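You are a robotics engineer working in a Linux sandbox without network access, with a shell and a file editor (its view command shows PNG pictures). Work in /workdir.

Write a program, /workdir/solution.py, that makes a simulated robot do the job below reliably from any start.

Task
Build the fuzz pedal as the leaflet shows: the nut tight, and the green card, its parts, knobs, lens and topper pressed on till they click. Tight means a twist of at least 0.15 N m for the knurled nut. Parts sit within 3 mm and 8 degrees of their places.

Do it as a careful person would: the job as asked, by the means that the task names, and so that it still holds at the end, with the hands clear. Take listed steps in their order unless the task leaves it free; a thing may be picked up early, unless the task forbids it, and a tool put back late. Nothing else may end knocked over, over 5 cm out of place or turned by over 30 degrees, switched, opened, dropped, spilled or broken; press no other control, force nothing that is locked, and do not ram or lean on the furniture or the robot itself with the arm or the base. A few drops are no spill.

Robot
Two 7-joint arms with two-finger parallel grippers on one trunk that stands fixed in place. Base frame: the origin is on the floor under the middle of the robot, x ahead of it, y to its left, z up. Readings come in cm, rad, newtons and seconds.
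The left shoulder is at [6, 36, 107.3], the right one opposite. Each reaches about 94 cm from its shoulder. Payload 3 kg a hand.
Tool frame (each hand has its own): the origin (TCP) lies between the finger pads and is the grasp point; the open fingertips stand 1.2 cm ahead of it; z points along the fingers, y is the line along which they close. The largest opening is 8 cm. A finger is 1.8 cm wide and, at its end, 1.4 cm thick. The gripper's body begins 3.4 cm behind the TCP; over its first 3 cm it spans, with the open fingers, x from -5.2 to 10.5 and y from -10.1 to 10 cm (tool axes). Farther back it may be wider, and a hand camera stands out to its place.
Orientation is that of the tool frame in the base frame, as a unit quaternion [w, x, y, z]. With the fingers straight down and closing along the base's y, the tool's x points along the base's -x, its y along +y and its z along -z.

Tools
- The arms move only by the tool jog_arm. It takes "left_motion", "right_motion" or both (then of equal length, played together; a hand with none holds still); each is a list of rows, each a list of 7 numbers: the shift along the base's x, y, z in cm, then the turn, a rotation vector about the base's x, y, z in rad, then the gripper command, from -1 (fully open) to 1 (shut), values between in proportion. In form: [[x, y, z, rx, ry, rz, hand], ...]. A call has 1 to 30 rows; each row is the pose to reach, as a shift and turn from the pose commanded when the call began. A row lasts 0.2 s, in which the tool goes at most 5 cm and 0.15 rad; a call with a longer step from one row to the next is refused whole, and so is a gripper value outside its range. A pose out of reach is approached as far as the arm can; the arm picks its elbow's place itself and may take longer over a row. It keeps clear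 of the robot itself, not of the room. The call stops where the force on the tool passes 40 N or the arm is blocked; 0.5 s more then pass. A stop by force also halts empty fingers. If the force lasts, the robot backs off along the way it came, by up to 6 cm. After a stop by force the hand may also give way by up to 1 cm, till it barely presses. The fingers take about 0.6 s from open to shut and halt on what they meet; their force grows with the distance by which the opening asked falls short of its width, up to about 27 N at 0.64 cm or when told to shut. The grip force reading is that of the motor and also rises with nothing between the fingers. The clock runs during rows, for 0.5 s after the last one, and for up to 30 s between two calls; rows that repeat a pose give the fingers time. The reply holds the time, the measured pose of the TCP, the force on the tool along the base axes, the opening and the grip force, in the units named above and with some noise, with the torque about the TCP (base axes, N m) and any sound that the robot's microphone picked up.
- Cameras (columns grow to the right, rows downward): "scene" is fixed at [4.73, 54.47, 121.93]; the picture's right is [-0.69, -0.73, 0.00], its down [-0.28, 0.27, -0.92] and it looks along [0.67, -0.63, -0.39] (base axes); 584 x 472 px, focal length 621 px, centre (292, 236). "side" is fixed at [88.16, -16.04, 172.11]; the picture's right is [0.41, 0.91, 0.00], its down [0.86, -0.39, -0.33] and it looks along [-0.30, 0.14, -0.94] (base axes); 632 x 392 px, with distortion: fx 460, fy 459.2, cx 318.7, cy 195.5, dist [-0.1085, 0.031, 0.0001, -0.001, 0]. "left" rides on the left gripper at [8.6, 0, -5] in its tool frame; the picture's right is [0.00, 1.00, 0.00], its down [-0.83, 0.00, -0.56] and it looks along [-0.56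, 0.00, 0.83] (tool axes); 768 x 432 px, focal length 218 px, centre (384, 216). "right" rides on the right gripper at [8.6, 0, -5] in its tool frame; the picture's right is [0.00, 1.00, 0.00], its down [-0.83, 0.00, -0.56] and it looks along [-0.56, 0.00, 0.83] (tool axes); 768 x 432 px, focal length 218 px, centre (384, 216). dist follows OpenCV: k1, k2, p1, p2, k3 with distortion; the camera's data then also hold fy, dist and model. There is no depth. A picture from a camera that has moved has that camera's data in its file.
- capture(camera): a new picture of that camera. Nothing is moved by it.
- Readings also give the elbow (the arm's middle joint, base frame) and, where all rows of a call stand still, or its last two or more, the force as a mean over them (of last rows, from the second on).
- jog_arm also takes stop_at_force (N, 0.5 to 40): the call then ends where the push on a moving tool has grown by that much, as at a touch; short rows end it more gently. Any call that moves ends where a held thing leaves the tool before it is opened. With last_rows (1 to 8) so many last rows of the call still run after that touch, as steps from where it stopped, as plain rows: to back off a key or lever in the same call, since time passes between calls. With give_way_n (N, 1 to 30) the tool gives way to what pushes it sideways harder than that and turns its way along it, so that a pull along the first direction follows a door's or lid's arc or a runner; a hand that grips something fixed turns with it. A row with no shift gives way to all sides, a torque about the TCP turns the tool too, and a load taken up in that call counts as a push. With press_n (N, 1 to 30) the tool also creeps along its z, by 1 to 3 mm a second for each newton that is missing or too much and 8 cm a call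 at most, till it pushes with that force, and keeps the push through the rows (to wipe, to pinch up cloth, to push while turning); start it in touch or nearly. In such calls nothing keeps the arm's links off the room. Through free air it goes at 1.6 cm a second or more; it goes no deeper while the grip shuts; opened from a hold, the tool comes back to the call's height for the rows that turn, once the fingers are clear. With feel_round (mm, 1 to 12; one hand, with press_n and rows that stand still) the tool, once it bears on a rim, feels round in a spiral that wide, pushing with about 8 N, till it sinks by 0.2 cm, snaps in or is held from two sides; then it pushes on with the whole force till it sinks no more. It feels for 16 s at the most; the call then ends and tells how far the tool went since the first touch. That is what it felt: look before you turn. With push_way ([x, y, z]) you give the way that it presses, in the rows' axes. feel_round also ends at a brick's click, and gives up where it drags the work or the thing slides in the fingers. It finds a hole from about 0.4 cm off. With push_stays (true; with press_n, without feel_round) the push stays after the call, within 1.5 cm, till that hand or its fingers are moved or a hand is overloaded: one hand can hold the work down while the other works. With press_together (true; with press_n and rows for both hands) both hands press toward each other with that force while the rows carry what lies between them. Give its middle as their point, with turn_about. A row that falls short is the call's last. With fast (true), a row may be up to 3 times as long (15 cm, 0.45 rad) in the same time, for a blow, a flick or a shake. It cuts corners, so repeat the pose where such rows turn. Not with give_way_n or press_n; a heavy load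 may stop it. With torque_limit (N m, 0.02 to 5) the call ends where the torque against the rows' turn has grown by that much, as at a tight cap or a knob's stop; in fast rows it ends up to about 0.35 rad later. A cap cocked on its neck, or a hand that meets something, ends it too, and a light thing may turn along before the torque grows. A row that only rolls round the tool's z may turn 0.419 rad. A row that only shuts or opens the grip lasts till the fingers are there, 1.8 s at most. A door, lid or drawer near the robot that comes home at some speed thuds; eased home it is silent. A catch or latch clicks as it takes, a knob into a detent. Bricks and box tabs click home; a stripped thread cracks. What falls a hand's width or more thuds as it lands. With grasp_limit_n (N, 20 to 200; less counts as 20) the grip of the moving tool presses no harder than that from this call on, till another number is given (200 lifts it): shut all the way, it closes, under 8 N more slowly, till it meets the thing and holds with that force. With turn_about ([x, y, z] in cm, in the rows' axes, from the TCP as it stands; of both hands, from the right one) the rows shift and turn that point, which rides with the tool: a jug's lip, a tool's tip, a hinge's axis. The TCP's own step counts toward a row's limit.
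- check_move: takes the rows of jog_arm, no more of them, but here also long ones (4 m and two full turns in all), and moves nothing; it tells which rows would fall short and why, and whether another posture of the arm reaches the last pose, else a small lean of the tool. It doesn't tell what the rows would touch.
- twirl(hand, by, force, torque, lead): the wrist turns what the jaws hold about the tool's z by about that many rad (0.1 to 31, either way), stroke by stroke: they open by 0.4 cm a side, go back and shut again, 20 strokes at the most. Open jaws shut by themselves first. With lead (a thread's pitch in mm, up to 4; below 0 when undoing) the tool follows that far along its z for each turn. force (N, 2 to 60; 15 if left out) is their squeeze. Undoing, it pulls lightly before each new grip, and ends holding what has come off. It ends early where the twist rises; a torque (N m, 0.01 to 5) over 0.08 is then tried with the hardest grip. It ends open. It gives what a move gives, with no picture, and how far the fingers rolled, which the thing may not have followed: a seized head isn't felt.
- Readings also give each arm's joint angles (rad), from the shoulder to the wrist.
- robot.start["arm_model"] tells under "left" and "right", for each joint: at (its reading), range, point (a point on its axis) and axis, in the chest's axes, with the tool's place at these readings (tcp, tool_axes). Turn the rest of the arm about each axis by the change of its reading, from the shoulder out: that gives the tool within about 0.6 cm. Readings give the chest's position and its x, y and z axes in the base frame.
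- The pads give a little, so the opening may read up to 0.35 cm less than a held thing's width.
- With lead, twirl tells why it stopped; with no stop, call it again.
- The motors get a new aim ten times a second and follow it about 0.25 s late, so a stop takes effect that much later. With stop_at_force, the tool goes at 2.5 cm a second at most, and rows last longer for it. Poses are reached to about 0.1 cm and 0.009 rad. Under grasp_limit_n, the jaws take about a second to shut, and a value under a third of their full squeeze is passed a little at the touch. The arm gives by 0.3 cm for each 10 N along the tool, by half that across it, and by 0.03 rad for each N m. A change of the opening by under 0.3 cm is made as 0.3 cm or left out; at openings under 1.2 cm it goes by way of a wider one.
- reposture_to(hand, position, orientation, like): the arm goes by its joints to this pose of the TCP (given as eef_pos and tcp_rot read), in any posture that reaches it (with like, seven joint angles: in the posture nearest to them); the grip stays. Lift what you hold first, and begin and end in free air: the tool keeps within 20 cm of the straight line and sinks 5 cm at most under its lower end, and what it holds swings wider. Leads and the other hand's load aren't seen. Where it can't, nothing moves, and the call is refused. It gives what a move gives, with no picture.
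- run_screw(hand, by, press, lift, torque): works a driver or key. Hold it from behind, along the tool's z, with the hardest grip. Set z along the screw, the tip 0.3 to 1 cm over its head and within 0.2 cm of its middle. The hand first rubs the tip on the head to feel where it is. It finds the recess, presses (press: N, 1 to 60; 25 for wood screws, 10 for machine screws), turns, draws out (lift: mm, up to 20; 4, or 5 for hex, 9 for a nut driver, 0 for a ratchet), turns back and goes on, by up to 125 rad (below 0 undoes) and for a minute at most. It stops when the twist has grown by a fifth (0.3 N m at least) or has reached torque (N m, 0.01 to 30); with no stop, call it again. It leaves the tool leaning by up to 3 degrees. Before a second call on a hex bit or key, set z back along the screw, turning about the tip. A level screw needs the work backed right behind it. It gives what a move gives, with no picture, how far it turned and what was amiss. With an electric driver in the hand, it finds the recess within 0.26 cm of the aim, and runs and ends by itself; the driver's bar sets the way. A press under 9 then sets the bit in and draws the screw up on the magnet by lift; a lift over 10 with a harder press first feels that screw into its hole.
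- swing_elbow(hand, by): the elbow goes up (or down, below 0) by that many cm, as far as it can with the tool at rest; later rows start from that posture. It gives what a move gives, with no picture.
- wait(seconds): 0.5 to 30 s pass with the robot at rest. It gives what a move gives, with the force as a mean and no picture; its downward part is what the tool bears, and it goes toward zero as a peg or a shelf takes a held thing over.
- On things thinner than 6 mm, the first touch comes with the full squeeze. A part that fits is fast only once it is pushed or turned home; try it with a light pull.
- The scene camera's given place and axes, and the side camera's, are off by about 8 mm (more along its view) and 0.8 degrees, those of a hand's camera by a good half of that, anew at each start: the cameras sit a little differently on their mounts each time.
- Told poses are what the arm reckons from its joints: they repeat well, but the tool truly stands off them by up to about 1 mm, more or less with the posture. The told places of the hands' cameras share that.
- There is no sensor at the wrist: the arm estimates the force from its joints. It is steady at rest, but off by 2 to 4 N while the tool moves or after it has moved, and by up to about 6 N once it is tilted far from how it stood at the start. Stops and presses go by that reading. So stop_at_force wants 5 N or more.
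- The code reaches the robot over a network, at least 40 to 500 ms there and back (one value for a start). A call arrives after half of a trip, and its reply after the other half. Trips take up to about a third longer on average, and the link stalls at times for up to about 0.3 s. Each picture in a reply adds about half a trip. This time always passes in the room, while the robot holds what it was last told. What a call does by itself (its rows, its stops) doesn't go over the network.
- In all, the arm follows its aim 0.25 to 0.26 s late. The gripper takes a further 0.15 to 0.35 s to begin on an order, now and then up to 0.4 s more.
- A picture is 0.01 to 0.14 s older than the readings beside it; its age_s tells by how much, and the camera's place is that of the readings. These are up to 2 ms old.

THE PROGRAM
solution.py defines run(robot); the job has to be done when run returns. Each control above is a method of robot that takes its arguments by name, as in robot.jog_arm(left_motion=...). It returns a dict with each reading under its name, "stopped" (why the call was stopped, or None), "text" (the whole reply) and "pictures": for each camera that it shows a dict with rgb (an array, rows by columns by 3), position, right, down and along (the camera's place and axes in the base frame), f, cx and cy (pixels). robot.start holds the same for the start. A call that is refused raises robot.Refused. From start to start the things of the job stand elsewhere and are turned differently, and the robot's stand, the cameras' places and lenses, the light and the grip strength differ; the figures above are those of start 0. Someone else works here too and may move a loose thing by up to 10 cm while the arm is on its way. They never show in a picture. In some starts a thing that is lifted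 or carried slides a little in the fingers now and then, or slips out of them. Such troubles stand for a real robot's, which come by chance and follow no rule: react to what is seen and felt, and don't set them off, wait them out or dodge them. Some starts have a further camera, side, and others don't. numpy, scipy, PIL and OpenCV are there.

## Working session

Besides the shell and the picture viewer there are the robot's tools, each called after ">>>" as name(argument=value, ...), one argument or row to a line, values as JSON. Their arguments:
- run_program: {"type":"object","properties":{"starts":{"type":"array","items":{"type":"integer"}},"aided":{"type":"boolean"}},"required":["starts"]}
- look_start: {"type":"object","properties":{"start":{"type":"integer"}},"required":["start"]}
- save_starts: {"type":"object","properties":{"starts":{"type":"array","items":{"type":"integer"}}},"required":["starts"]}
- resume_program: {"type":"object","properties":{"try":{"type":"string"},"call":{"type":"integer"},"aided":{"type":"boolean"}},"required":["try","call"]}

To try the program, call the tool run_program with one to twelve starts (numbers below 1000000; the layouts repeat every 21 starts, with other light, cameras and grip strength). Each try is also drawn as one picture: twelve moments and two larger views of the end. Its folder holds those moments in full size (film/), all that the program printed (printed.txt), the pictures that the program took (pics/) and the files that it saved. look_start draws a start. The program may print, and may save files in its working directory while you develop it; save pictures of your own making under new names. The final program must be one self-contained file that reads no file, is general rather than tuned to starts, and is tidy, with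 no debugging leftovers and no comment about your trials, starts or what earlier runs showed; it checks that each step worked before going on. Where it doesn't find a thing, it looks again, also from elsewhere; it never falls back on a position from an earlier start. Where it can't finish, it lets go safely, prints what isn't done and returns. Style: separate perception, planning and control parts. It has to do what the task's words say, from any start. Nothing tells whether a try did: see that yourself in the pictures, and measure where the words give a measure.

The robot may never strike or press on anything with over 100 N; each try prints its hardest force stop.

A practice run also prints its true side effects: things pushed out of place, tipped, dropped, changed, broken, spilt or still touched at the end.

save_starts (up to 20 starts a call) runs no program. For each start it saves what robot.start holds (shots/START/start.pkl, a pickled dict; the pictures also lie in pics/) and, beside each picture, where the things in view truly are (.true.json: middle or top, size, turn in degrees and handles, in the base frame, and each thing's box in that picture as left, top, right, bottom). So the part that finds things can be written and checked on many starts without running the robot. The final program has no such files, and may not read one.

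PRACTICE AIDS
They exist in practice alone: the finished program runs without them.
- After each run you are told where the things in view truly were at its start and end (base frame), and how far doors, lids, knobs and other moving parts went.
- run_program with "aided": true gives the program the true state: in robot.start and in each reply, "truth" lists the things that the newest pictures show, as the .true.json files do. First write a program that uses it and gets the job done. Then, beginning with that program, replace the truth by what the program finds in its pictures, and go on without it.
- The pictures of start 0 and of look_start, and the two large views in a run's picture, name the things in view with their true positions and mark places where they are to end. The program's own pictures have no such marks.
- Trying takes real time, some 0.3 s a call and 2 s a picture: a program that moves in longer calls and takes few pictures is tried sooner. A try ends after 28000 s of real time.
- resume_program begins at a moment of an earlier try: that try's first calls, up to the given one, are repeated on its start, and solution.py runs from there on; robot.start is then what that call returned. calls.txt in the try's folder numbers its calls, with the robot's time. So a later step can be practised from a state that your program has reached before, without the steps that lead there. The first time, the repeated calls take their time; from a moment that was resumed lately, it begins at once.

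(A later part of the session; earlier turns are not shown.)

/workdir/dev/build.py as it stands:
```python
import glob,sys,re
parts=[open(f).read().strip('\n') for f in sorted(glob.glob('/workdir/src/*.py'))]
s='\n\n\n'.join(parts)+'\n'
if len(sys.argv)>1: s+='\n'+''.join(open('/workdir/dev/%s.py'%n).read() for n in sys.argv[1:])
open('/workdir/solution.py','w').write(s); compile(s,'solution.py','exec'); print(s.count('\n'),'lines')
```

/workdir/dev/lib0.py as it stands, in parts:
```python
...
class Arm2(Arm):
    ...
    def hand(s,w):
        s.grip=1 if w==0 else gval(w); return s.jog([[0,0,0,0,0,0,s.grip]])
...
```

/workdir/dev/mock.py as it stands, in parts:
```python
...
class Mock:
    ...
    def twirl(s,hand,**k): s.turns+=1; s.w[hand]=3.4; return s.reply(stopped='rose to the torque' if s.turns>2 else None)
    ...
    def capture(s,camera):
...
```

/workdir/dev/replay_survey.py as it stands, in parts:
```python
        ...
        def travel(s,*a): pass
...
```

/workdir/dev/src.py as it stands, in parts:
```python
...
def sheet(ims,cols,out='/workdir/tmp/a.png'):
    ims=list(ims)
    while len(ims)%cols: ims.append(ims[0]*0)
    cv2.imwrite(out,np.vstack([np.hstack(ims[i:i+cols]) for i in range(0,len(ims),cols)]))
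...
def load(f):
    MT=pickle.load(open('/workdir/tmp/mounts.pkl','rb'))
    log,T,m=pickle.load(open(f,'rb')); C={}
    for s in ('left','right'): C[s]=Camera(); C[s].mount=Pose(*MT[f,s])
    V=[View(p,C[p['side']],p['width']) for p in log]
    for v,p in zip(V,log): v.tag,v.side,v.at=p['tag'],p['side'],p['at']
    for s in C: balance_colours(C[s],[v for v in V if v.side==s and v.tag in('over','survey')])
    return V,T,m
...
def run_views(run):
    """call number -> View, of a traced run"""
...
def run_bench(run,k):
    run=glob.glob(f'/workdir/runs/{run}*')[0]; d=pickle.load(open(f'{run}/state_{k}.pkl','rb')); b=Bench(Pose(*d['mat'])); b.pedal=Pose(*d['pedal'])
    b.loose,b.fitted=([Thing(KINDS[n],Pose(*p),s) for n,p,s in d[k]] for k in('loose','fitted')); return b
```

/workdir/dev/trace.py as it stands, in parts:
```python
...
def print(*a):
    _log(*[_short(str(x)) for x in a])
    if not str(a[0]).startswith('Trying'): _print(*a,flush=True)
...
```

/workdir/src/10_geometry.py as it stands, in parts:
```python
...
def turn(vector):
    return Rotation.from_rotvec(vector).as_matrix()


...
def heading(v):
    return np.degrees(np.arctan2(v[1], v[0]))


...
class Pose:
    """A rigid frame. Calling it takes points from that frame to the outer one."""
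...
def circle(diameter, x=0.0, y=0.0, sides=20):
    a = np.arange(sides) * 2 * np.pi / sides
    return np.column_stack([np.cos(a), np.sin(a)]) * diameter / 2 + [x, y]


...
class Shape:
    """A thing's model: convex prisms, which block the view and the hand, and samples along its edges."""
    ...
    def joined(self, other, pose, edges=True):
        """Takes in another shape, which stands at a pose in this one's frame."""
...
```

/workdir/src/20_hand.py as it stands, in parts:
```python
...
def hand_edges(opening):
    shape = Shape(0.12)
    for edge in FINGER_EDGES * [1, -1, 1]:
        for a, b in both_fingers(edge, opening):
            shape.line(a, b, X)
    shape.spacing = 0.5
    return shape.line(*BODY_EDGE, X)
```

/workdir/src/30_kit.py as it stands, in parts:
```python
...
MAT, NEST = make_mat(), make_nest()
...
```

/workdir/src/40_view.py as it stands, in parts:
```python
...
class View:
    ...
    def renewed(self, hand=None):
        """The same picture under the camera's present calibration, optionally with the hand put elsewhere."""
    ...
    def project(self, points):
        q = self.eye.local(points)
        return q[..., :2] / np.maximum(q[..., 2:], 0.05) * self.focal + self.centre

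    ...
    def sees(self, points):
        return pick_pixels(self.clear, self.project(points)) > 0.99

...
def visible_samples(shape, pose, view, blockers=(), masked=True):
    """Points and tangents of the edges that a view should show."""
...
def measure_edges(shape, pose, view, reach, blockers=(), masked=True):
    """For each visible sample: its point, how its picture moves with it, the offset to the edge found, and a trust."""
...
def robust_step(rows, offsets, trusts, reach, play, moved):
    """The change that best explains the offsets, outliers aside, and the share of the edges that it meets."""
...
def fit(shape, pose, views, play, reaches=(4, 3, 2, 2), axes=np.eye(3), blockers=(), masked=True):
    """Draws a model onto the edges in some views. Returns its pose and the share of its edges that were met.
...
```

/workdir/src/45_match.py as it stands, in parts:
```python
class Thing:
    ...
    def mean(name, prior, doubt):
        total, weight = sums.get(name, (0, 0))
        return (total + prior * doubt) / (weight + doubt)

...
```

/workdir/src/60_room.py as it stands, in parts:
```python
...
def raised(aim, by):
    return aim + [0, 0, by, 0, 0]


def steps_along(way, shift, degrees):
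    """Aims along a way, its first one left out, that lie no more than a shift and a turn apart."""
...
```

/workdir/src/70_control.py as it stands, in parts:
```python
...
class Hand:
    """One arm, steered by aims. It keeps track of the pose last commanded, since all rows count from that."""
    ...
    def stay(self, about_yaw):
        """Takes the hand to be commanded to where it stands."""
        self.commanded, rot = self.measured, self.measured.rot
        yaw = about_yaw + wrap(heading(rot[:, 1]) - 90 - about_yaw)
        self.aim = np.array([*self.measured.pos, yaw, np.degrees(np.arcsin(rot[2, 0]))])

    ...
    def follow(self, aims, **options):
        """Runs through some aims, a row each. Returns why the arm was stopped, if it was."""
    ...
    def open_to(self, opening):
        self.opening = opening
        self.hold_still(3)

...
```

```bash
cd /workdir && cat > dev/probe_twirl.py <<'EOF'
def run(robot):
    h=Hand(robot,'right'); last={}
    rd=h.read
    def read(r): last.update(r); return rd(r)
    h.read=read; h.stay(45); h.opening=3.4
    def show(tag):
        r=last; print(tag,h.measured.pos.round(2).tolist(),'yaw %.1f'%(heading(h.measured.rot[:,1])-90),'q7',r['right_joint angles'][6],'w',r['right_width'],'T',r['right_torque'],'F',r['right_wrist_force'],str(r['stopped'])[:70],r.get('heard'),'t',r['time'],flush=True)
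    read(robot.start); show('start'); a0=h.aim.copy(); a0[4]=0
    for by in (0.5,1.0,1.57,2.0,3.14):
        h.read(robot.twirl(hand='right',by=by,lead=1.0,torque=.25)); show(f'twirl {by}'); h.stay(h.aim[3])
        h.opening=3.4; h.travel([raised(h.aim,1.5)]); h.travel([raised(a0,1.5),a0])
    # own strokes
    for k in range(22):
        z=a0[2]-min(.35,.04*k)
        h.opening=3.2
        h.travel([np.array([*a0[:2],z,a0[3]+100,0])]) if 0 else h.follow(steps_along([h.aim,np.array([*a0[:2],z,a0[3]+95,0])],1,22)+[np.array([*a0[:2],z,a0[3]+95,0])])
        h.open_to(0.0)
        e=np.array([*a0[:2],z-.03,a0[3]-5,0])
        s=h.follow(steps_along([h.aim,e],1,5)+[e],torque_limit=0.15)
        show(f'stroke {k}')
        if s:
            h.read(robot.wait(seconds=1)); show('  wait')
            if k>10 and 'torque' in s: break
        h.open_to(3.2)
    h.open_to(3.2); show('open')
    h.read(robot.twirl(hand='right',by=0.5,lead=1.0,torque=.25)); show('twirl'); print(last['text'][-700:])
    h.stay(h.aim[3]); h.opening=3.9; h.travel([raised(h.aim,5)])
EOF
python3 dev/build.py probe_twirl; sed -n 405,410p runs/023_start11/calls.txt
```

```text
1871 lines
405 912.5 s jog_arm
406 913.3 s capture
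407 914.5 s check_move
408 919.0 s jog_arm
409 921.9 s jog_arm
410 951.2 s twirl
```

>>> resume_program(
  try="023_start11",
  call=409,
  aided=true,
)

```text
start 11: the program ran to its end; ended at 1170 s after 95 calls; force stops 0; side effects: none; picture: runs/025_start11/film.png
truly, at the start (base frame, cm): pedal battery middle [56.0, 28.1, 76.9], turned -17.0 degrees; board spacer middle [61.3, 32.4, 75.9], turned 119.0 degrees; board spacer middle [44.2, 19.3, 76.9], turned -149.0 degrees; board spacer middle [61.2, 21.6, 76.9], turned 64.0 degrees; board spacer middle [52.3, 36.1, 75.9], turned 30.0 degrees; pedal cover middle [54.2, 8.8, 77.8], turned -90.0 degrees; switch washer middle [60.0, -23.5, 77.0], turned -90.0 degrees; pedal circuit card middle [54.2, 17.2, 78.8], turned -90.0 degrees; chip middle [55.9, -26.7, 76.4], turned 77.0 degrees; film capacitor middle [42.5, -24.4, 75.4], turned 46.0 degrees; film capacitor middle [46.8, -32.3, 76.4], turned -96.0 degrees; knurled nut middle [62.3, -33.1, 76.4], turned 1.0 degrees; pedal knob middle [64.3, -26.1, 76.7], turned 104.0 degrees; pedal knob middle [54.2, -17.0, 76.7], turned -90.0 degrees; pedal knob middle [57.7, -33.7, 76.7], turned -62.0 degrees; lamp lens middle [51.3, -30.8, 76.5], turned 12.0 degrees
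truly, at the end (base frame, cm): pedal battery middle [54.2, -2.1, 77.2], turned -90.0 degrees; board spacer middle [48.6, -4.2, 77.2], turned 122.0 degrees; board spacer middle [59.8, -4.1, 77.2], turned -153.0 degrees; board spacer middle [59.7, -0.1, 77.2], turned 35.0 degrees; board spacer middle [48.6, -0.2, 77.2], turned 33.0 degrees; pedal cover middle [54.2, -2.1, 78.2], turned -90.0 degrees; switch washer middle [50.0, -2.2, 80.1], turned -89.0 degrees; pedal circuit card middle [54.2, -2.1, 80.1], turned -90.0 degrees; chip middle [53.2, -0.6, 78.8], turned -90.0 degrees; film capacitor middle [54.5, -3.8, 79.0], turned -91.0 degrees; film capacitor middle [52.1, -3.8, 79.0], turned -90.0 degrees; knurled nut middle [50.0, -2.1, 80.9], turned -19.0 degrees; pedal knob middle [64.3, -26.2, 76.7], turned 104.0 degrees; pedal knob middle [54.2, -17.1, 76.7], turned -90.0 degrees; pedal knob middle [57.7, -33.8, 76.7], turned -62.0 degrees; lamp lens middle [51.3, -30.9, 76.5], turned 12.0 degrees
049 w 2.48 T [-0.08, -0.18, 0.0] F [-0.5, 0.0, -0.2] None None t 1077.6
stroke 9 [49.91, -2.11, 81.77] yaw -244.8 q7 -1.091 w 2.46 T [0.01, -0.1, 0.01] F [-0.6, -0.6, -0.5] stopped in row 6 (right hand): the torque grew by the amount asked; th None t 1084.7
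  wait [49.91, -2.11, 81.77] yaw -244.8 q7 -1.093 w 2.46 T [0.01, -0.08, 0.0] F [-0.3, -0.2, -0.8] None None t 1086.5
stroke 10 [49.93, -2.16, 81.8] yaw -232.3 q7 -1.283 w 2.48 T [-0.21, -0.07, 0.08] F [1.4, 2.3, 0.1] stopped in row 3 (right hand): the torque grew by the amount asked; th None t 1093.1
  wait [49.93, -2.16, 81.79] yaw -232.3 q7 -1.283 w 2.48 T [-0.21, -0.05, 0.07] F [1.4, 2.4, 0.1] None None t 1094.8
stroke 11 [49.89, -2.15, 81.78] yaw 40.0 q7 0.068 w 2.5 T [-0.19, -0.28, 0.1] F [-3.4, 2.2, -1.4] None None t 1104.9
stroke 12 [49.94, -2.12, 81.78] yaw 40.2 q7 0.075 w 2.5 T [0.06, -0.21, 0.04] F [-1.0, 0.9, -1.6] None None t 1115.5
stroke 13 [49.91, -2.14, 81.78] yaw 40.1 q7 0.079 w 2.46 T [-0.01, -0.08, -0.11] F [-2.9, 1.4, 0.8] None None t 1126.4
stroke 14 [49.93, -2.14, 81.78] yaw 40.0 q7 0.072 w 2.5 T [-0.04, -0.05, -0.03] F [-0.5, 0.3, -0.1] None None t 1138.0
stroke 15 [49.93, -2.14, 81.77] yaw 40.2 q7 0.072 w 2.5 T [-0.06, 0.12, -0.07] F [0.8, 0.7, -0.8] None None t 1149.5
stroke 16 [49.94, -2.13, 81.79] yaw -247.4 q7 -1.038 w 2.46 T [0.15, 0.0, -0.02] F [-0.4, -0.1, 0.0] stopped in row 6 (right hand): the torque grew by the amount asked; th None t 1158.2
  wait [49.94, -2.13, 81.79] yaw -247.4 q7 -1.038 w 2.46 T [0.14, 0.0, -0.02] F [-0.2, -0.3, -0.1] None None t 1160.0
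open [49.94, -2.13, 81.79] yaw -247.0 q7 -1.044 w 3.17 T [0.12, 0.03, 0.12] F [0.2, -0.3, 0.3] None None t 1161.8
twirl [49.93, -2.13, 81.78] yaw 84.2 q7 -0.602 w 3.89 T [0.12, -0.05, 0.03] F [0.5, 0.1, -1.6] None None t 1167.8
: [1.7, 1.5, 1.7]
left_mean force: [1.67, 1.5, 1.75]
left_torque: [-0.07, 0.16, -0.14]
left_width: 8.0
left_gripper_force: 0.0
left_joint angles: [-0.248, -0.408, -0.171, 2.63, -0.084, 0.916, -0.353]
left_elbow: [0.69, 36.12, 139.5]
right_eef_pos: [49.93, -2.13, 81.78]
right_tcp_rot: [0.0, -0.67, 0.742, 0.0]
right_wrist_force: [0.5, 0.1, -1.6]
right_mean force: [0.56, 0.13, -1.52]
right_torque: [0.12, -0.05, 0.03]
right_width: 3.89
right_gripper_force: 0.1
right_joint angles: [0.3, 0.475, 0.335, 2.189, -0.304, 0.522, -0.602]
right_elbow: [25.6, -27.08, 131.9]
chest position: [-0.01, 0.01, 107.28]
chest axes: [[1.0, 0.0, 0.0], [0.0, 1.0, 0.0], [0.0, 0.0, 1.0]]
fingers rolled: 0.506
strokes: 1
```

```bash
cd /workdir && cut -c1-190 runs/025_start11/printed.txt | head -24
```

```text
start [49.94, -2.15, 82.13] yaw 45.1 q7 -0.148 w 3.38 T [-0.07, 0.04, 0.0] F [-0.5, 0.1, -1.1] None None t 921.9
twirl 0.5 [49.93, -2.08, 82.12] yaw 16.4 q7 0.328 w 3.89 T [-0.04, -0.2, 0.13] F [-0.5, 0.0, -1.4] None None t 927.6
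twirl 1.0 [49.89, -2.12, 82.08] yaw -12.2 q7 0.812 w 3.89 T [-0.03, -0.09, -0.06] F [0.3, -0.1, -1.2] None None t 938.4
twirl 1.57 [49.91, -2.16, 82.14] yaw -44.9 q7 1.346 w 3.89 T [-0.01, 0.18, -0.02] F [0.2, -0.4, -1.1] None None t 951.0
twirl 2.0 [49.91, -2.13, 82.06] yaw -69.6 q7 1.749 w 3.89 T [-0.15, -0.01, 0.09] F [-0.4, 0.5, -0.7] None None t 964.9
twirl 3.14 [49.87, -2.14, 82.17] yaw 45.2 q7 -0.054 w 3.85 T [-0.01, -0.01, -0.03] F [-0.8, -0.4, 0.2] None None t 989.3
stroke 0 [49.91, -2.09, 82.09] yaw -230.8 q7 -1.344 w 2.46 T [0.01, 0.18, 0.09] F [0.5, -0.1, -0.3] stopped in row 3 (right hand): the torque grew by the amount asked; th None t 997.8
  wait [49.91, -2.09, 82.09] yaw -230.8 q7 -1.344 w 2.46 T [0.02, 0.18, 0.09] F [0.5, -0.3, -0.1] None None t 999.6
stroke 1 [49.88, -2.14, 82.13] yaw 40.2 q7 0.031 w 2.49 T [0.01, -0.04, 0.03] F [-2.8, 1.1, 0.5] None None t 1009.5
stroke 2 [49.96, -2.14, 82.12] yaw -244.1 q7 -1.129 w 2.44 T [0.01, -0.11, 0.03] F [0.3, 1.5, -0.7] stopped in row 7 (right hand): the torque grew by the amount asked; th None t 1017.7
  wait [49.96, -2.14, 82.12] yaw -244.2 q7 -1.129 w 2.44 T [0.0, -0.1, 0.04] F [0.1, 0.7, -1.1] None None t 1019.5
stroke 3 [49.94, -2.13, 82.04] yaw -246.1 q7 -1.094 w 2.5 T [-0.05, 0.0, 0.01] F [0.0, -0.4, -0.7] stopped in row 6 (right hand): the torque grew by the amount asked; th None t 1026.9
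  wait [49.94, -2.13, 82.04] yaw -246.1 q7 -1.094 w 2.5 T [-0.05, 0.0, 0.01] F [0.0, -0.5, -0.8] None None t 1028.7
stroke 4 [49.93, -2.11, 82.01] yaw -260.2 q7 -0.871 w 2.5 T [-0.08, 0.02, 0.04] F [0.3, 1.3, -0.9] stopped in row 10 (right hand): the torque grew by the amount asked; t None t 1037.0
  wait [49.93, -2.11, 82.01] yaw -260.2 q7 -0.871 w 2.5 T [-0.1, 0.03, 0.03] F [0.1, 0.9, -1.0] None None t 1038.8
stroke 5 [49.95, -2.11, 81.91] yaw -249.2 q7 -1.033 w 2.48 T [0.28, -0.06, 0.05] F [0.2, -0.9, -0.6] stopped in row 7 (right hand): the torque grew by the amount asked; th None t 1046.0
  wait [49.95, -2.11, 81.91] yaw -249.2 q7 -1.033 w 2.48 T [0.28, -0.06, 0.05] F [0.3, -1.0, -0.6] None None t 1047.8
stroke 6 [49.95, -2.09, 81.9] yaw 39.9 q7 0.056 w 2.48 T [-0.03, -0.07, 0.01] F [0.2, 0.3, -1.1] None None t 1057.6
stroke 7 [49.94, -2.07, 81.85] yaw -251.7 q7 -0.991 w 2.46 T [0.01, -0.16, 0.09] F [-0.2, 0.9, -1.1] stopped in row 7 (right hand): the torque grew by the amount asked; th None t 1066.0
  wait [49.94, -2.07, 81.85] yaw -251.7 q7 -0.991 w 2.46 T [-0.01, -0.15, 0.09] F [-0.1, 0.9, -1.1] None None t 1067.8
stroke 8 [49.94, -2.14, 81.85] yaw -247.8 q7 -1.049 w 2.48 T [-0.08, -0.18, 0.01] F [-0.5, 0.0, -0.2] stopped in row 6 (right hand): the torque grew by the amount asked; th None t 1075.8
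  wait [49.94, -2.14, 81.85] yaw -247.8 q7 -1.049 w 2.48 T [-0.08, -0.18, 0.0] F [-0.5, 0.0, -0.2] None None t 1077.6
stroke 9 [49.91, -2.11, 81.77] yaw -244.8 q7 -1.091 w 2.46 T [0.01, -0.1, 0.01] F [-0.6, -0.6, -0.5] stopped in row 6 (right hand): the torque grew by the amount asked; th None t 1084.7
  wait [49.91, -2.11, 81.77] yaw -244.8 q7 -1.093 w 2.46 T [0.01, -0.08, 0.0] F [-0.3, -0.2, -0.8] None None t 1086.5
```

```bash
cd /workdir && cat > dev/probe_twirl.py <<'EOF'
def run(robot):
    h=Hand(robot,'right'); last={}
    rd=h.read
    def read(r): last.update(r); return rd(r)
    h.read=read; h.stay(45); h.opening=3.4
    def nut():
        T=robot.capture(camera='scene')['truth']
        return [(t['name'][-5:],t['centre'],t['yaw']) for t in T if 'nut' in t['name'] or 'cover' in t['name']]
    def show(tag,n=False):
        r=last; print(tag,h.measured.pos.round(2).tolist(),'y%.0f'%(heading(h.measured.rot[:,1])-90),'Tz',r['right_torque'][2],str(r['stopped'])[:70],r.get('heard') or '',r.get('fingers rolled'),r.get('strokes'),nut() if n else '',flush=True)
    read(robot.start); a0=np.array([49.94,-2.15,76+4.45+1.22,55,0]); print(sorted(last))
    def stroke(torque,force=25):
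        h.opening=3.6; h.travel([a0]); h.read(robot.twirl(hand='right',by=1.92,lead=1.0,torque=torque,force=force)); h.stay(h.aim[3]); return last['stopped']
    for k in range(26):
        s=stroke(.25); show(k,s or k>18)
        if s: break
    for t in (.25,.25,.35,.35,.45,.6,.8):
        stroke(t); show(t,True)
        if 'crack' in str(last.get('heard')): break
    h.opening=3.9; h.travel([raised(h.aim,5)])
EOF
python3 dev/build.py probe_twirl
```

```text
1864 lines
```

>>> resume_program(
  try="023_start11",
  call=409,
  aided=true,
)

```text
start 11: the program ran to its end; ended at 1274 s after 63 calls; force stops 0; side effects: none; picture: runs/026_start11/film.png
truly, at the start (base frame, cm): pedal battery middle [56.0, 28.1, 76.9], turned -17.0 degrees; board spacer middle [61.3, 32.4, 75.9], turned 119.0 degrees; board spacer middle [44.2, 19.3, 76.9], turned -149.0 degrees; board spacer middle [61.2, 21.6, 76.9], turned 64.0 degrees; board spacer middle [52.3, 36.1, 75.9], turned 30.0 degrees; pedal cover middle [54.2, 8.8, 77.8], turned -90.0 degrees; switch washer middle [60.0, -23.5, 77.0], turned -90.0 degrees; pedal circuit card middle [54.2, 17.2, 78.8], turned -90.0 degrees; chip middle [55.9, -26.7, 76.4], turned 77.0 degrees; film capacitor middle [42.5, -24.4, 75.4], turned 46.0 degrees; film capacitor middle [46.8, -32.3, 76.4], turned -96.0 degrees; knurled nut middle [62.3, -33.1, 76.4], turned 1.0 degrees; pedal knob middle [64.3, -26.1, 76.7], turned 104.0 degrees; pedal knob middle [54.2, -17.0, 76.7], turned -90.0 degrees; pedal knob middle [57.7, -33.7, 76.7], turned -62.0 degrees; lamp lens middle [51.3, -30.8, 76.5], turned 12.0 degrees
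truly, at the end (base frame, cm): pedal cover middle [54.2, -2.1, 78.3], turned -90.0 degrees; switch washer middle [50.0, -2.1, 80.3], turned -90.0 degrees; pedal circuit card middle [54.2, -2.1, 80.2], turned -90.0 degrees; knurled nut middle [50.0, -2.1, 80.8], turned -22.0 degrees; pedal knob middle [64.3, -26.2, 76.7], turned 104.0 degrees; pedal knob middle [54.2, -17.1, 76.7], turned -90.0 degrees; pedal knob middle [57.7, -33.8, 76.7], turned -62.0 degrees; lamp lens middle [51.3, -30.9, 76.5], turned 12.0 degrees; switch topper middle [43.8, -17.6, 76.5], turned 90.0 degrees; pedal base middle [54.2, -2.1, 77.4], turned -90.0 degrees; pedal work board middle [54.2, -2.1, 76.1], turned -90.0 degrees; pedal leaflet middle [75.8, -10.3, 88.1], turned -89.0 degrees; paper roll middle [72.5, 15.5, 77.8], turned 180.0 degrees; staple strip middle [73.0, 24.0, 75.5], turned -90.0 degrees; parcel middle [74.2, 67.0, 78.5], turned -90.0 degrees; label cassette middle [77.0, 47.0, 77.4], turned -90.0 degrees
orce', 'pictures', "right joints allow a turn about the tool's z of", 'right_eef_pos', 'right_elbow', 'right_gripper_force', 'right_joint angles', 'right_tcp_rot', 'right_torque', 'right_width', 'right_wrist_force', 'stopped', 'text', 'time', 'truth']
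0 [49.91, -2.09, 81.62] y-55 Tz -0.03 None  1.92 2 
1 [49.97, -2.13, 81.62] y-55 Tz 0.02 None  1.92 2 
2 [49.96, -2.13, 81.67] y-55 Tz 0.08 None  1.92 2 
3 [49.95, -2.08, 81.7] y-55 Tz 0.06 None  1.92 2 
4 [49.96, -2.12, 81.61] y-55 Tz 0.07 None  1.92 2 
5 [49.93, -2.07, 81.64] y-55 Tz -0.05 None  1.92 2 
6 [49.94, -2.08, 81.61] y-55 Tz 0.0 None  1.92 2 
7 [49.87, -2.12, 81.67] y-55 Tz 0.0 None  1.92 2 
8 [49.98, -2.12, 81.65] y-56 Tz -0.03 None  1.92 2 
9 [49.96, -2.08, 81.65] y-55 Tz 0.0 None  1.92 2 
10 [49.93, -2.05, 81.64] y-55 Tz -0.03 None  1.92 2 
11 [49.92, -2.09, 81.63] y-55 Tz -0.15 None  1.92 2 
12 [49.94, -2.08, 81.7] y-55 Tz 0.03 None  1.92 2 
13 [49.94, -2.12, 81.62] y-55 Tz -0.04 None  1.92 2 
14 [49.93, -2.09, 81.64] y-55 Tz -0.02 None  1.92 2 
15 [49.93, -2.06, 81.65] y-55 Tz -0.09 None  1.92 2 
16 [49.94, -2.05, 81.6] y-55 Tz -0.08 None  1.92 2 
17 [49.92, -2.1, 81.73] y-55 Tz -0.04 None  1.92 2 
18 [49.95, -2.05, 81.63] y-55 Tz -0.04 None  1.92 2 
19 [49.95, -2.1, 81.61] y-27 Tz -0.03 the twist at the wrist rose to the torque asked for  1.117 3 [('cover', [54.3, -2.2, 78.2], -90.0), ('d nut', [50.0, -2.1, 80.7], -12.0)]
0.25 [49.94, -2.1, 81.68] y29 Tz -0.03 the twist at the wrist rose to the torque asked for  0.384 2 [('cover', [54.3, -2.1, 78.2], -90.0), ('d nut', [50.0, -2.1, 80.7], -14.0)]
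0.25 [49.91, -2.1, 81.68] y49 Tz -0.01 the twist at the wrist rose to the torque asked for  0.017 2 [('cover', [54.2, -2.1, 78.2], -90.0), ('d nut', [50.0, -2.1, 80.7], -14.0)]
0.35 [49.95, -2.07, 81.69] y-55 Tz -0.01 None  1.92 2 [('cover', [54.2, -2.2, 78.2], -90.0), ('d nut', [50.0, -2.1, 80.7], -19.0)]
0.35 [49.89, -2.1, 81.64] y21 Tz 0.1 the twist at the wrist rose to the torque asked for  0.506 2 [('cover', [54.2, -2.2, 78.2], -90.0), ('d nut', [50.0, -2.1, 80.7], -19.0)]
0.45 [49.96, -2.05, 81.63] y-55 Tz 0.1 None  1.92 2 [('cover', [54.3, -2.2, 78.2], -90.0), ('d nut', [50.0, -2.1, 80.7], -21.0)]
0.6 [49.96, -2.05, 81.71] y-55 Tz -0.01 None  1.92 2 [('cover', [54.3, -2.2, 78.2], -90.0), ('d nut', [50.0, -2.1, 80.7], -21.0)]
0.8 [49.96, -1.99, 81.6] y-55 Tz 0.13 it has come off its thread and is still held pop 1.92 2 [('cover', [54.3, -2.1, 78.1], -91.0), ('d nut', [50.0, -2.0, 80.7], -22.0)]
```

```bash
cd /workdir && cut -c1-210 runs/026_start11/printed.txt | head -16
```

```text
['arm_model', 'chest axes', 'chest position', 'left_eef_pos', 'left_elbow', 'left_gripper_force', 'left_joint angles', 'left_tcp_rot', 'left_torque', 'left_width', 'left_wrist_force', 'pictures', "right joints 
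0 [49.91, -2.09, 81.62] y-55 Tz -0.03 None  1.92 2 
1 [49.97, -2.13, 81.62] y-55 Tz 0.02 None  1.92 2 
2 [49.96, -2.13, 81.67] y-55 Tz 0.08 None  1.92 2 
3 [49.95, -2.08, 81.7] y-55 Tz 0.06 None  1.92 2 
4 [49.96, -2.12, 81.61] y-55 Tz 0.07 None  1.92 2 
5 [49.93, -2.07, 81.64] y-55 Tz -0.05 None  1.92 2 
6 [49.94, -2.08, 81.61] y-55 Tz 0.0 None  1.92 2 
7 [49.87, -2.12, 81.67] y-55 Tz 0.0 None  1.92 2 
8 [49.98, -2.12, 81.65] y-56 Tz -0.03 None  1.92 2 
9 [49.96, -2.08, 81.65] y-55 Tz 0.0 None  1.92 2 
10 [49.93, -2.05, 81.64] y-55 Tz -0.03 None  1.92 2 
11 [49.92, -2.09, 81.63] y-55 Tz -0.15 None  1.92 2 
12 [49.94, -2.08, 81.7] y-55 Tz 0.03 None  1.92 2 
13 [49.94, -2.12, 81.62] y-55 Tz -0.04 None  1.92 2 
14 [49.93, -2.09, 81.64] y-55 Tz -0.02 None  1.92 2 
```

```bash
cd /workdir
cut -c1-120 runs/024_start0/probe.txt | sed -n 4,70p; python3 - <<'EOF'
import pickle
d=pickle.load(open('/workdir/shots/0/start.pkl','rb'))
for s in ('right',):
    m=d['arm_model'][s]
    print(m if not isinstance(m,dict) else {k:v for k,v in m.items()})
EOF
```

```text
go [55, 12, 86, 183, 0] [0.4, 0.7, 0.5, 1.6, -0.4, 0.9, -2.2] [30, -23, 126]
go [53, 5, 87, 51, 0] [0.6, 0.5, 0.1, 1.9, -0.1, 0.7, -0.1] [24, -23, 131]
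go [45, 1, 88, -21, 25] [0.6, 0.4, 0.0, 2.1, 0.4, 1.0, 0.7] [21, -25, 134]
go [51, -16, 86, 3, -32] [1.6, 0.7, -1.3, 2.5, -1.2, -0.5, 1.8] [13, -13, 130]
go [48, -27, 88, -37, 25] [0.4, 0.2, -0.3, 2.4, 0.4, 1.0, 0.5] [19, -33, 137]
go [50, -33, 89, 40, 0] [0.3, 0.0, -0.3, 2.6, 0.0, 0.5, -0.6] [15, -35, 139]
go [58, 2, 88, 173, 0] [0.5, 0.5, 0.2, 1.9, -0.1, 0.8, -2.3] [26, -24, 130]
go [63, -8, 87, 147, -15] [0.2, 0.6, 0.2, 1.8, 0.1, 0.9, -2.3] [29, -29, 129]
go [55, -13, 88, -81, -15] [1.5, 0.6, -1.0, 2.2, 0.4, 0.8, 1.7] [14, -15, 131]
go [59, 3, 87, 135, -32] [-0.2, 0.9, 0.9, 1.7, -0.2, 1.0, -1.8] [35, -35, 122]
go [54, -26, 86, 83, 51] [0.2, 0.5, 0.2, 2.1, -0.8, 1.4, -0.5] [27, -29, 132]
go [60, 6, 87, -59, -32] [0.9, 0.7, -0.2, 1.5, -0.5, 1.1, 2.1] [23, -15, 125]
go [62, 13, 86, 29, -15] [0.5, 0.8, 0.3, 1.6, -0.5, 0.6, 0.5] [30, -22, 125]
go [64, 5, 89, 88, -32] [-0.3, 0.9, 0.9, 1.8, -0.4, 0.5, -0.8] [35, -37, 122]
go [49, 2, 87, 144, 0] [-0.2, 0.7, 1.0, 2.1, -0.8, 0.8, -1.3] [30, -35, 129]
go [62, -33, 87, -25, 0] [-0.4, 0.4, 0.5, 2.2, -0.3, 0.6, 0.7] [25, -40, 134]
go [53, -36, 88, -4, 0] [-0.6, 0.1, 0.6, 2.5, -0.1, 0.5, 0.2] [18, -39, 138]
go [60, -5, 87, 156, 0] [-0.3, 0.7, 0.9, 1.9, -0.8, 0.9, -1.7] [32, -37, 127]
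go [62, -23, 88, -65, -15] [0.2, 0.4, 0.1, 2.1, -0.5, 0.6, 1.8] [24, -31, 134]
go [66, -28, 87, -106, 51] [-0.6, 0.6, 0.6, 2.1, 1.0, 0.7, 0.9] [27, -45, 130]
go [61, -2, 86, -6, 0] [0.2, 0.6, 0.4, 1.8, -0.3, 0.8, 0.9] [29, -29, 129]
go [53, -4, 87, 64, 25] [0.1, 0.6, 0.6, 1.8, -0.5, 1.3, -0.1] [29, -28, 129]
over [50, -22, 104, 0, 0] [-0.3, -0.3, 0.6, 2.4, 0.2, 1.0, 0.2] [6, -31, 140]
   up [50, -22, 104, 0, 0] [-0.3, -0.3, 0.6, 2.4, 0.2, 1.0, 0.2] [6, -31, 140]
repost [50, -22, 104, 0, 0] [0.2, -0.2, 0.1, 2.4, 0.0, 1.0, 0.3] [7, -35, 140]
go [55, 12, 86, 183, 0] [0.4, 0.7, 0.4, 1.6, -0.4, 0.9, -2.2] [29, -22, 126]
go [53, 5, 87, 51, 0] [0.7, 0.5, 0.0, 1.9, -0.0, 0.7, -0.2] [23, -22, 131]
go [45, 1, 88, -21, 25] [0.7, 0.4, -0.0, 2.1, 0.5, 1.0, 0.7] [21, -24, 134]
go [51, -16, 86, 3, -32] [1.6, 0.6, -1.3, 2.6, -1.1, -0.4, 1.6] [14, -16, 132]
   up [51, -16, 86, 3, -32] [1.5, 0.5, -1.1, 2.7, -0.5, -0.3, 1.0] [15, -19, 134]
go [48, -27, 88, -37, 25] [0.6, 0.2, -0.5, 2.4, 0.5, 1.0, 0.4] [19, -32, 137]
   up [48, -27, 88, -37, 25] [0.6, 0.2, -0.5, 2.4, 0.5, 1.0, 0.4] [19, -32, 137]
go [50, -33, 89, 40, 0] [0.6, 0.0, -0.5, 2.6, 0.0, 0.5, -0.6] [15, -35, 139]
   up [50, -33, 89, 40, 0] [0.6, 0.0, -0.5, 2.6, 0.0, 0.5, -0.6] [15, -35, 139]
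go [58, 2, 88, 173, 0] [0.7, 0.5, -0.0, 1.8, 0.0, 0.8, -2.4] [24, -22, 131]
go [63, -8, 87, 147, -15] [0.5, 0.6, -0.1, 1.8, 0.3, 1.0, -2.4] [28, -26, 129]
go [55, -13, 88, -81, -15] [1.6, 0.7, -1.2, 2.1, 0.6, 0.9, 1.5] [12, -12, 128]
   up [55, -13, 88, -81, -15] [0.9, 0.3, -0.4, 2.2, -0.2, 0.8, 2.1] [20, -25, 135]
go [59, 3, 87, 135, -32] [-0.4, 1.2, 1.1, 1.6, -0.5, 1.1, -1.6] [37, -40, 117]
   up [59, 3, 87, 135, -32] [0.2, 0.7, 0.4, 1.7, 0.4, 1.0, -2.1] [31, -28, 126]
go [54, -26, 86, 83, 51] [0.8, 0.5, -0.4, 2.1, -0.6, 1.2, -0.6] [23, -23, 132]
go [60, 6, 87, -59, -32] [1.4, 0.9, -0.7, 1.6, 0.0, 1.0, 1.8] [17, -9, 122]
   up [60, 6, 87, -59, -32] [1.1, 0.8, -0.4, 1.5, -0.3, 1.0, 2.0] [21, -13, 124]
go [62, 13, 86, 29, -15] [0.6, 0.7, 0.2, 1.6, -0.3, 0.6, 0.4] [28, -20, 125]
go [64, 5, 89, 88, -32] [-0.2, 0.9, 0.9, 1.8, -0.3, 0.5, -0.9] [34, -36, 123]
   up [64, 5, 89, 88, -32] [0.2, 0.7, 0.4, 1.8, 0.5, 0.5, -1.5] [30, -27, 128]
go [49, 2, 87, 144, 0] [0.5, 0.4, 0.2, 2.1, -0.2, 0.6, -1.7] [23, -25, 133]
go [62, -33, 87, -25, 0] [0.4, 0.4, -0.4, 2.2, 0.2, 0.6, 0.4] [24, -31, 134]
go [53, -36, 88, -4, 0] [0.4, 0.1, -0.4, 2.5, 0.1, 0.5, 0.0] [18, -34, 138]
go [60, -5, 87, 156, 0] [0.4, 0.5, 0.1, 1.9, -0.1, 0.7, -2.1] [26, -27, 131]
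go [62, -23, 88, -65, -15] [1.1, 0.5, -0.8, 2.2, 0.2, 0.6, 1.3] [21, -20, 132]
   up [62, -23, 88, -65, -15] [0.9, 0.4, -0.6, 2.2, -0.0, 0.6, 1.5] [22, -24, 133]
go [66, -28, 87, -106, 51] [0.1, 0.5, -0.2, 2.0, 1.3, 1.0, 0.8] [28, -35, 131]
go [61, -2, 86, -6, 0] [0.7, 0.6, -0.1, 1.8, 0.1, 0.8, 0.6] [25, -22, 130]
go [53, -4, 87, 64, 25] [0.6, 0.5, 0.0, 1.8, -0.2, 1.2, -0.3] [25, -22, 130]
over [50, -22, 104, 0, 0] [0.4, -0.2, -0.1, 2.4, -0.0, 1.0, 0.3] [7, -36, 140]
   up [50, -22, 104, 0, 0] [0.4, -0.2, -0.1, 2.4, -0.0, 1.0, 0.3] [7, -36, 140]
repost [50, -22, 104, 0, 0] [0.2, -0.2, 0.1, 2.4, 0.0, 1.0, 0.3] [7, -35, 140]
{'at': [0.08203, -0.36512, 0.07557, 2.66163, 0.0363, 0.84334, 0.12933], 'range': [[-2.86234, 2.86234], [-1.72788, 1.72788], [-2.86234, 2.86234], [0.10472, 3.03687], [-2.86234, 2.86234], [-0.57596, 3.12414], [-3.64774, 2.07694]], 'point': [[6.0, -36.0, 0.0], [6.0, -36.0, 0.0], [-5.24, -36.92, 29.52], [2.36, -35.67, 32.45], [36.23, -31.0, 13.12], [36.23, -31.0, 13.12], [44.97, -29.86, 2.43]], 'axis': [[0.0, 0.0, 1.0], [-0.0819, 0.9966, 0.0], [-0.3558, -0.0292, 0.9341], [-0.1519, 0.988, -0.0269], [0.7414, 0.0959, -0.6641], [-0.128, 0.9918, 0.0003], [0.001, 0.0004, -1.0]], 'slides': [False, False, False, False, False, False, False], 'tcp': [44.98, -29.86, -7.57], 'tool_axes': [[-1.0, 0.001, -0.001], [0.001, 1.0, 0.0004], [0.001, 0.0004, -1.0]]}
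```

```bash
cd /workdir && cat > dev/t_mount.py <<'EOF'
exec(open('/workdir/dev/src.py').read())
def rv(a,b): return Rotation.from_matrix(a.rot@b.rot.T).as_rotvec(degrees=True)
def ba(camera,views,solids,fingers=1.0,bench=1.0):
    play = np.array([0.5, 0.5, 0.5, 0.02, 0.02, 0.02] + [0.5, 0.5, 0.05] * len(solids))
    shapes, poses = map(list, zip(*solids)); moved = np.zeros(len(play))
    for reach in (7,5, 4, 3, 2, 2):
        rows, offsets, trusts = [], [], []
        for view in views:
            view.eye = view.hand @ camera.mount
            for i, (shape, pose) in enumerate([*zip(shapes, poses), (hand_edges(round(view.opening, 2)), view.hand)]):
                on_bench = i < len(solids)
                others = [solid for j, solid in enumerate(zip(shapes, poses)) if j != i and on_bench]
                points, pull, offset, trust = measure_edges(shape, pose, view, reach, others, masked=on_bench)
                row = np.zeros((len(points), len(play)))
                row[:, :6] = -np.hstack([pull @ view.hand.rot, np.cross(points - view.eye.pos, pull) @ view.hand.rot])
                if on_bench: row[:, 6 + 3 * i:9 + 3 * i] = np.column_stack([pull[:, :2], np.cross(points - pose.pos, pull)[:, 2]])
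                rows.append(row); offsets.append(offset); trusts.append(trust*(bench if on_bench else fingers))
        step, met = robust_step(rows, offsets, trusts, reach, play, moved); moved += step
        camera.mount = Pose(camera.mount.pos + step[:3], turn(step[3:6]) @ camera.mount.rot)
        poses = [Pose(pose.pos + [dx, dy, 0], turn(angle * Z) @ pose.rot) for pose, (dx, dy, angle) in zip(poses, step[6:].reshape(-1, 3))]
    return poses,met
if __name__=='__main__':
  for s in sys.argv[1:]:
    run='023_start%s/'%s; V=run_views(run.strip('/')+'/'[:0]) if 0 else None
    import os
    d='/workdir/runs/023_start'+s
    _g=glob.glob; glob.glob=lambda p,_g=_g:[d] if p.endswith('023_start'+s+'*') else _g(p)
    V=run_views('023_start'+s); b=run_bench('023_start'+s,0); glob.glob=_g
    N=[pickle.load(open(f'{d}/state_{k}.pkl','rb'))['n'] for k in range(6) if os.path.exists(f'{d}/state_{k}.pkl')]
    vs=pickle.load(open(d+'/views.pkl','rb'))
    for side in ('left','right'):
        ns=[n for n,sd,_ in vs if sd==side and N[0]<n<=N[-1]]
        near=[V[n] for n in ns if np.linalg.norm(V[n].eye.pos-b.pedal.pos)<19 and V[n].sees(b.pedal.pos[None]+Z)[0]][:12]
        if len(near)<4: print(s,side,'few',len(near)); continue
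        cam=near[0].camera; m0=cam.mount; out=[]
        for f in (1,0):
            cam.mount=m0; P,met=ba(cam,near,[(MAT,b.mat),(NEST,b.pedal)],fingers=f)
            out.append(f'f{f} d{(cam.mount.pos-m0.pos).round(2)} r{rv(cam.mount,m0).round(2)}')
        res=[]
        for v in near:
            v.eye=v.hand@cam.mount
            p,met=fit(NEST,P[1],[v],(.3,.3,.3,.01,.01,1),(4,3,2,2)); res.append(p.pos-P[1].pos)
        print(s,side,len(near),'yaws',len({round(heading(v.hand.rot[:,1])/30) for v in near}),*out,'ped',(P[1].pos-b.pedal.pos).round(2)[:2],'res sd',np.std(res,0).round(2),'mean',np.mean(res,0).round(2),flush=True)
        for v in near: V.pop(v.n)
EOF
python3 dev/t_mount.py 0 2 5 6 8 9 11 12 13
```

```text
0 left 12 yaws 6 f1 d[-0.02  0.03  0.09] r[ 0.07 -0.04  0.1 ] f0 d[-0.03  0.04  0.11] r[ 0.12 -0.04  0.07] ped [-0.02 -0.  ] res sd [0.02 0.01 0.01] mean [0.   0.   0.02]
0 right few 0
2 left 12 yaws 5 f1 d[0.01 0.02 0.02] r[ 0.07 -0.1   0.07] f0 d[-0.01  0.02  0.02] r[ 0.06 -0.03  0.07] ped [ 0.01 -0.  ] res sd [0.01 0.01 0.01] mean [-0.    0.    0.01]
2 right few 3
5 left 12 yaws 6 f1 d[0.01 0.02 0.01] r[ 0.15 -0.12  0.06] f0 d[-0.01 -0.01  0.06] r[ 0.04 -0.08  0.01] ped [ 0.01 -0.02] res sd [0.01 0.01 0.03] mean [ 0.01  0.   -0.01]
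5 right few 0
6 left 12 yaws 5 f1 d[ 0.   -0.    0.01] r[-0.04  0.01  0.  ] f0 d[-0.    0.    0.06] r[-0.02 -0.04  0.02] ped [ 0.   -0.04] res sd [0.02 0.03 0.03] mean [0.   0.01 0.02]
6 right few 0
8 left 7 yaws 5 f1 d[-0.01  0.02 -0.  ] r[0.07 0.09 0.1 ] f0 d[-0.01  0.02  0.06] r[ 0.06 -0.    0.05] ped [-0.05  0.04] res sd [0.02 0.01 0.02] mean [0.01 0.   0.01]
8 right 8 yaws 5 f1 d[-0.    0.03 -0.02] r[0.03 0.14 0.12] f0 d[ 0.    0.03 -0.03] r[0.02 0.12 0.1 ] ped [-0.02 -0.  ] res sd [0.02 0.01 0.01] mean [-0. -0.  0.]
9 left 12 yaws 7 f1 d[-0.01 -0.    0.  ] r[ 0.04  0.05 -0.04] f0 d[-0.01  0.    0.07] r[ 0.07 -0.06 -0.06] ped [0.02 0.  ] res sd [0.01 0.01 0.01] mean [0. 0. 0.]
9 right few 3
11 left 12 yaws 6 f1 d[ 0.01 -0.    0.02] r[ 0.03 -0.06 -0.03] f0 d[ 0.   -0.    0.07] r[ 0.05 -0.1  -0.03] ped [0.02 0.03] res sd [0.02 0.01 0.02] mean [-0.   -0.    0.01]
11 right few 3
12 left 12 yaws 5 f1 d[ 0.   -0.01  0.01] r[-0.03  0.01 -0.05] f0 d[ 0.   -0.    0.06] r[-0.   -0.06 -0.07] ped [0.01 0.  ] res sd [0.01 0.01 0.01] mean [-0.   -0.    0.01]
12 right few 0
13 left 7 yaws 4 f1 d[-0.   -0.    0.03] r[ 0.04 -0.01  0.  ] f0 d[-0.02 -0.01  0.07] r[ 0.02 -0.02 -0.01] ped [0.02 0.06] res sd [0.01 0.01 0.01] mean [-0.   -0.    0.01]
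13 right 6 yaws 5 f1 d[-0.01 -0.04  0.  ] r[-0.21 -0.09 -0.08] f0 d[-0.02 -0.03  0.03] r[-0.18 -0.08  0.01] ped [ 0.   -0.04] res sd [0.03 0.01 0.01] mean [ 0.01 -0.   -0.  ]
```

```bash
cd /workdir && cat > dev/t_mount2.py <<'EOF'
__name__='x'; exec(open('/workdir/dev/t_mount.py').read())
import os
def load_run(name):
    d='/workdir/runs/'+name; _g=glob.glob; glob.glob=lambda p,_g=_g:[d] if p.endswith(name+'*') else _g(p)
    V=run_views(name); ks=sorted(int(f.split('_')[-1][:-4]) for f in _g(d+'/state_*.pkl')); B={k:run_bench(name,k) for k in ks}; glob.glob=_g
    N={k:pickle.load(open(f'{d}/state_{k}.pkl','rb'))['n'] for k in ks}; return V,B,N,pickle.load(open(d+'/views.pkl','rb'))
for s in sys.argv[1:]:
    V,B,N,vs=load_run('023_start'+s)
    for k0,k1 in ((6,9),(10,14)):
        if k0 not in B: continue
        b=B[k0]; side='right'
        ns=[n for n,sd,_ in vs if sd==side and N[k0]<n<=N.get(k1,1e9)]
        near=[V[n] for n in ns if np.linalg.norm(V[n].eye.pos-b.pedal.pos)<19 and V[n].sees(b.pedal.pos[None]+Z)[0]][:12]
        if len(near)<4: print(s,side,'few',len(near)); continue
        shape = Shape().joined(NEST, Pose())
        for thing in b.fitted: shape.joined(thing.kind.shape, thing.pose, edges=thing.kind.radius > 5)
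        cam=near[0].camera; m0=cam.mount; out=[]
        for f in (1,0):
            cam.mount=m0; P,met=ba(cam,near,[(MAT,b.mat),(shape,b.pedal)],fingers=f)
            out.append(f'f{f} d{(cam.mount.pos-m0.pos).round(2)} r{rv(cam.mount,m0).round(2)}')
        res=[]
        for v in near:
            v.eye=v.hand@cam.mount
            p,met=fit(shape,P[1],[v],(.3,.3,.3,.01,.01,1),(4,3,2,2)); res.append(p.pos-P[1].pos)
        print(s,k0,len(near),*out,'ped',(P[1].pos-b.pedal.pos).round(2)[:2],'sd',np.std(res,0).round(2),flush=True)
        cam.mount=m0
        for v in list(V): V.pop(v)
EOF
python3 dev/t_mount2.py 0 2 5 6 9 11 12 13
```

```text
0 6 12 f1 d[0.01 0.02 0.02] r[-0.03 -0.11  0.11] f0 d[-0.01  0.    0.04] r[-0.06 -0.07 -0.02] ped [0.14 0.03] sd [0.04 0.01 0.03]
0 10 12 f1 d[0.01 0.02 0.01] r[ 0.01 -0.07  0.11] f0 d[-0.01  0.01 -0.01] r[0.04 0.01 0.01] ped [-0.02 -0.01] sd [0.02 0.03 0.07]
2 6 7 f1 d[0.03 0.03 0.06] r[ 0.1  -0.58  0.13] f0 d[-0.12  0.01 -0.12] r[ 0.16  0.08 -0.09] ped [ 0.01 -0.04] sd [0.02 0.01 0.02]
2 10 11 f1 d[ 0.02 -0.03  0.04] r[-0.01 -0.33 -0.18] f0 d[-0.13 -0.01 -0.11] r[ 0.02  0.09 -0.12] ped [-0.07  0.04] sd [0.02 0.03 0.05]
5 6 12 f1 d[0.04 0.02 0.06] r[ 0.17 -0.48  0.04] f0 d[ 0.02  0.04 -0.06] r[ 0.29 -0.25  0.05] ped [ 0.07 -0.01] sd [0.01 0.02 0.02]
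5 10 12 f1 d[-0.    0.02  0.04] r[ 0.17 -0.13  0.07] f0 d[ 0.03  0.03 -0.17] r[ 0.23 -0.04  0.12] ped [-0.01 -0.03] sd [0.04 0.03 0.15]
6 right few 0
6 right few 3
9 6 12 f1 d[0.01 0.   0.02] r[ 0.03 -0.12 -0.  ] f0 d[-0.01  0.01  0.02] r[ 0.08 -0.04 -0.06] ped [ 0.02 -0.02] sd [0.02 0.02 0.02]
9 10 12 f1 d[ 0.01 -0.    0.01] r[-0.   -0.11  0.  ] f0 d[-0.01 -0.01 -0.01] r[-0.   -0.04  0.  ] ped [-0.03  0.02] sd [0.03 0.02 0.03]
11 6 6 f1 d[ 0.09  0.03 -0.22] r[ 0.28 -0.01 -0.14] f0 d[ 0.1   0.03 -0.22] r[ 0.26 -0.04 -0.09] ped [-0.05 -0.01] sd [0.01 0.02 0.02]
11 10 9 f1 d[-0.01  0.03 -0.01] r[0.2  0.13 0.08] f0 d[ 0.1   0.05 -0.27] r[0.25 0.04 0.2 ] ped [-0.05 -0.05] sd [0.02 0.02 0.04]
12 6 12 f1 d[0.01 0.01 0.02] r[ 0.04 -0.13  0.03] f0 d[0.   0.02 0.  ] r[ 0.1  -0.09  0.05] ped [0.03 0.03] sd [0.02 0.03 0.01]
12 10 7 f1 d[ 0.01 -0.    0.01] r[-0.01 -0.07 -0.02] f0 d[-0.01  0.01 -0.06] r[ 0.09  0.08 -0.22] ped [-0.08  0.02] sd [0.02 0.01 0.05]
13 6 12 f1 d[-0.01 -0.01  0.07] r[-0.04 -0.16 -0.02] f0 d[-0.04 -0.    0.06] r[-0.03 -0.05 -0.08] ped [-0.02 -0.04] sd [0.02 0.02 0.03]
13 10 12 f1 d[-0.01  0.    0.01] r[-0.04 -0.02  0.02] f0 d[-0.03  0.04  0.06] r[ 0.04 -0.08  0.05] ped [-0.05 -0.08] sd [0.02 0.02 0.03]
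```

```bash
cd /workdir && sed -i 's/^for s in sys.argv\[1:\]:/for s in (sys.argv[1:] if "mount2" in sys.argv[0] else []):/' dev/t_mount2.py && cat > tmp/v1.py <<'EOF'
exec(open('/workdir/dev/t_mount2.py').read())
V,B,N,vs=load_run('023_start2'); b=B[6]
ns=[n for n,sd,_ in vs if sd=='right' and N[6]<n<=N[9]]
near=[V[n] for n in ns if np.linalg.norm(V[n].eye.pos-b.pedal.pos)<19 and V[n].sees(b.pedal.pos[None]+Z)[0]][:12]
shape = Shape().joined(NEST, Pose())
for thing in b.fitted: shape.joined(thing.kind.shape, thing.pose, edges=thing.kind.radius > 5)
cam=near[0].camera; m0=cam.mount; ims=[]
print([v.opening for v in near])
ba(cam,near,[(MAT,b.mat),(shape,b.pedal)],fingers=0); m1=cam.mount
allv=[V[n] for n in ns]
for m in (m0,m1):
    cam.mount=m
    for v in allv: v.eye=v.hand@m
    vv=[v.renewed(Pose()) for v in allv]
    p,met=fit(lambda v:hand_edges(round(v.opening,2)),Pose(),vv,(.3,.3,.3,.01,.01,.01),(3,2,2),masked=False); print(p.pos,met)
    p,met=fit(lambda v:hand_edges(round(v.opening,2)),Pose(),vv,(.001,.001,.001,.01,.01,.01),(2,),masked=False); print(p.pos,met)
    v=min(allv,key=lambda v:abs(v.opening-2.9))
    a=cv2.resize(v.raw[150:432,254:514,::-1],None,fx=3,fy=3,interpolation=cv2.INTER_CUBIC); a=(255*(a/255.)**.6).astype(np.uint8)
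    p,_=visible_samples(hand_edges(round(v.opening,2)),v.hand,v,masked=False)
    for q in (v.project(p)-[254,150]+.5)*3-.5: cv2.circle(a,tuple((q*16).astype(int).tolist()),18,(255,0,255),-1,cv2.LINE_AA,4)
    ims.append(a)
sheet(ims,2)
EOF
python3 tmp/v1.py
```

```text
[8.01, 1.72, 8.01, 8.01, 0.7, 7.96, 7.96]
[ 0.006  0.001 -0.003] 0.8443736424468754
[ 0.001  0.    -0.   ] 0.8419973804956754
[-0.103  0.013 -0.107] 0.8320323818157968
[-0.001 -0.001 -0.   ] 0.20563642567338108
```

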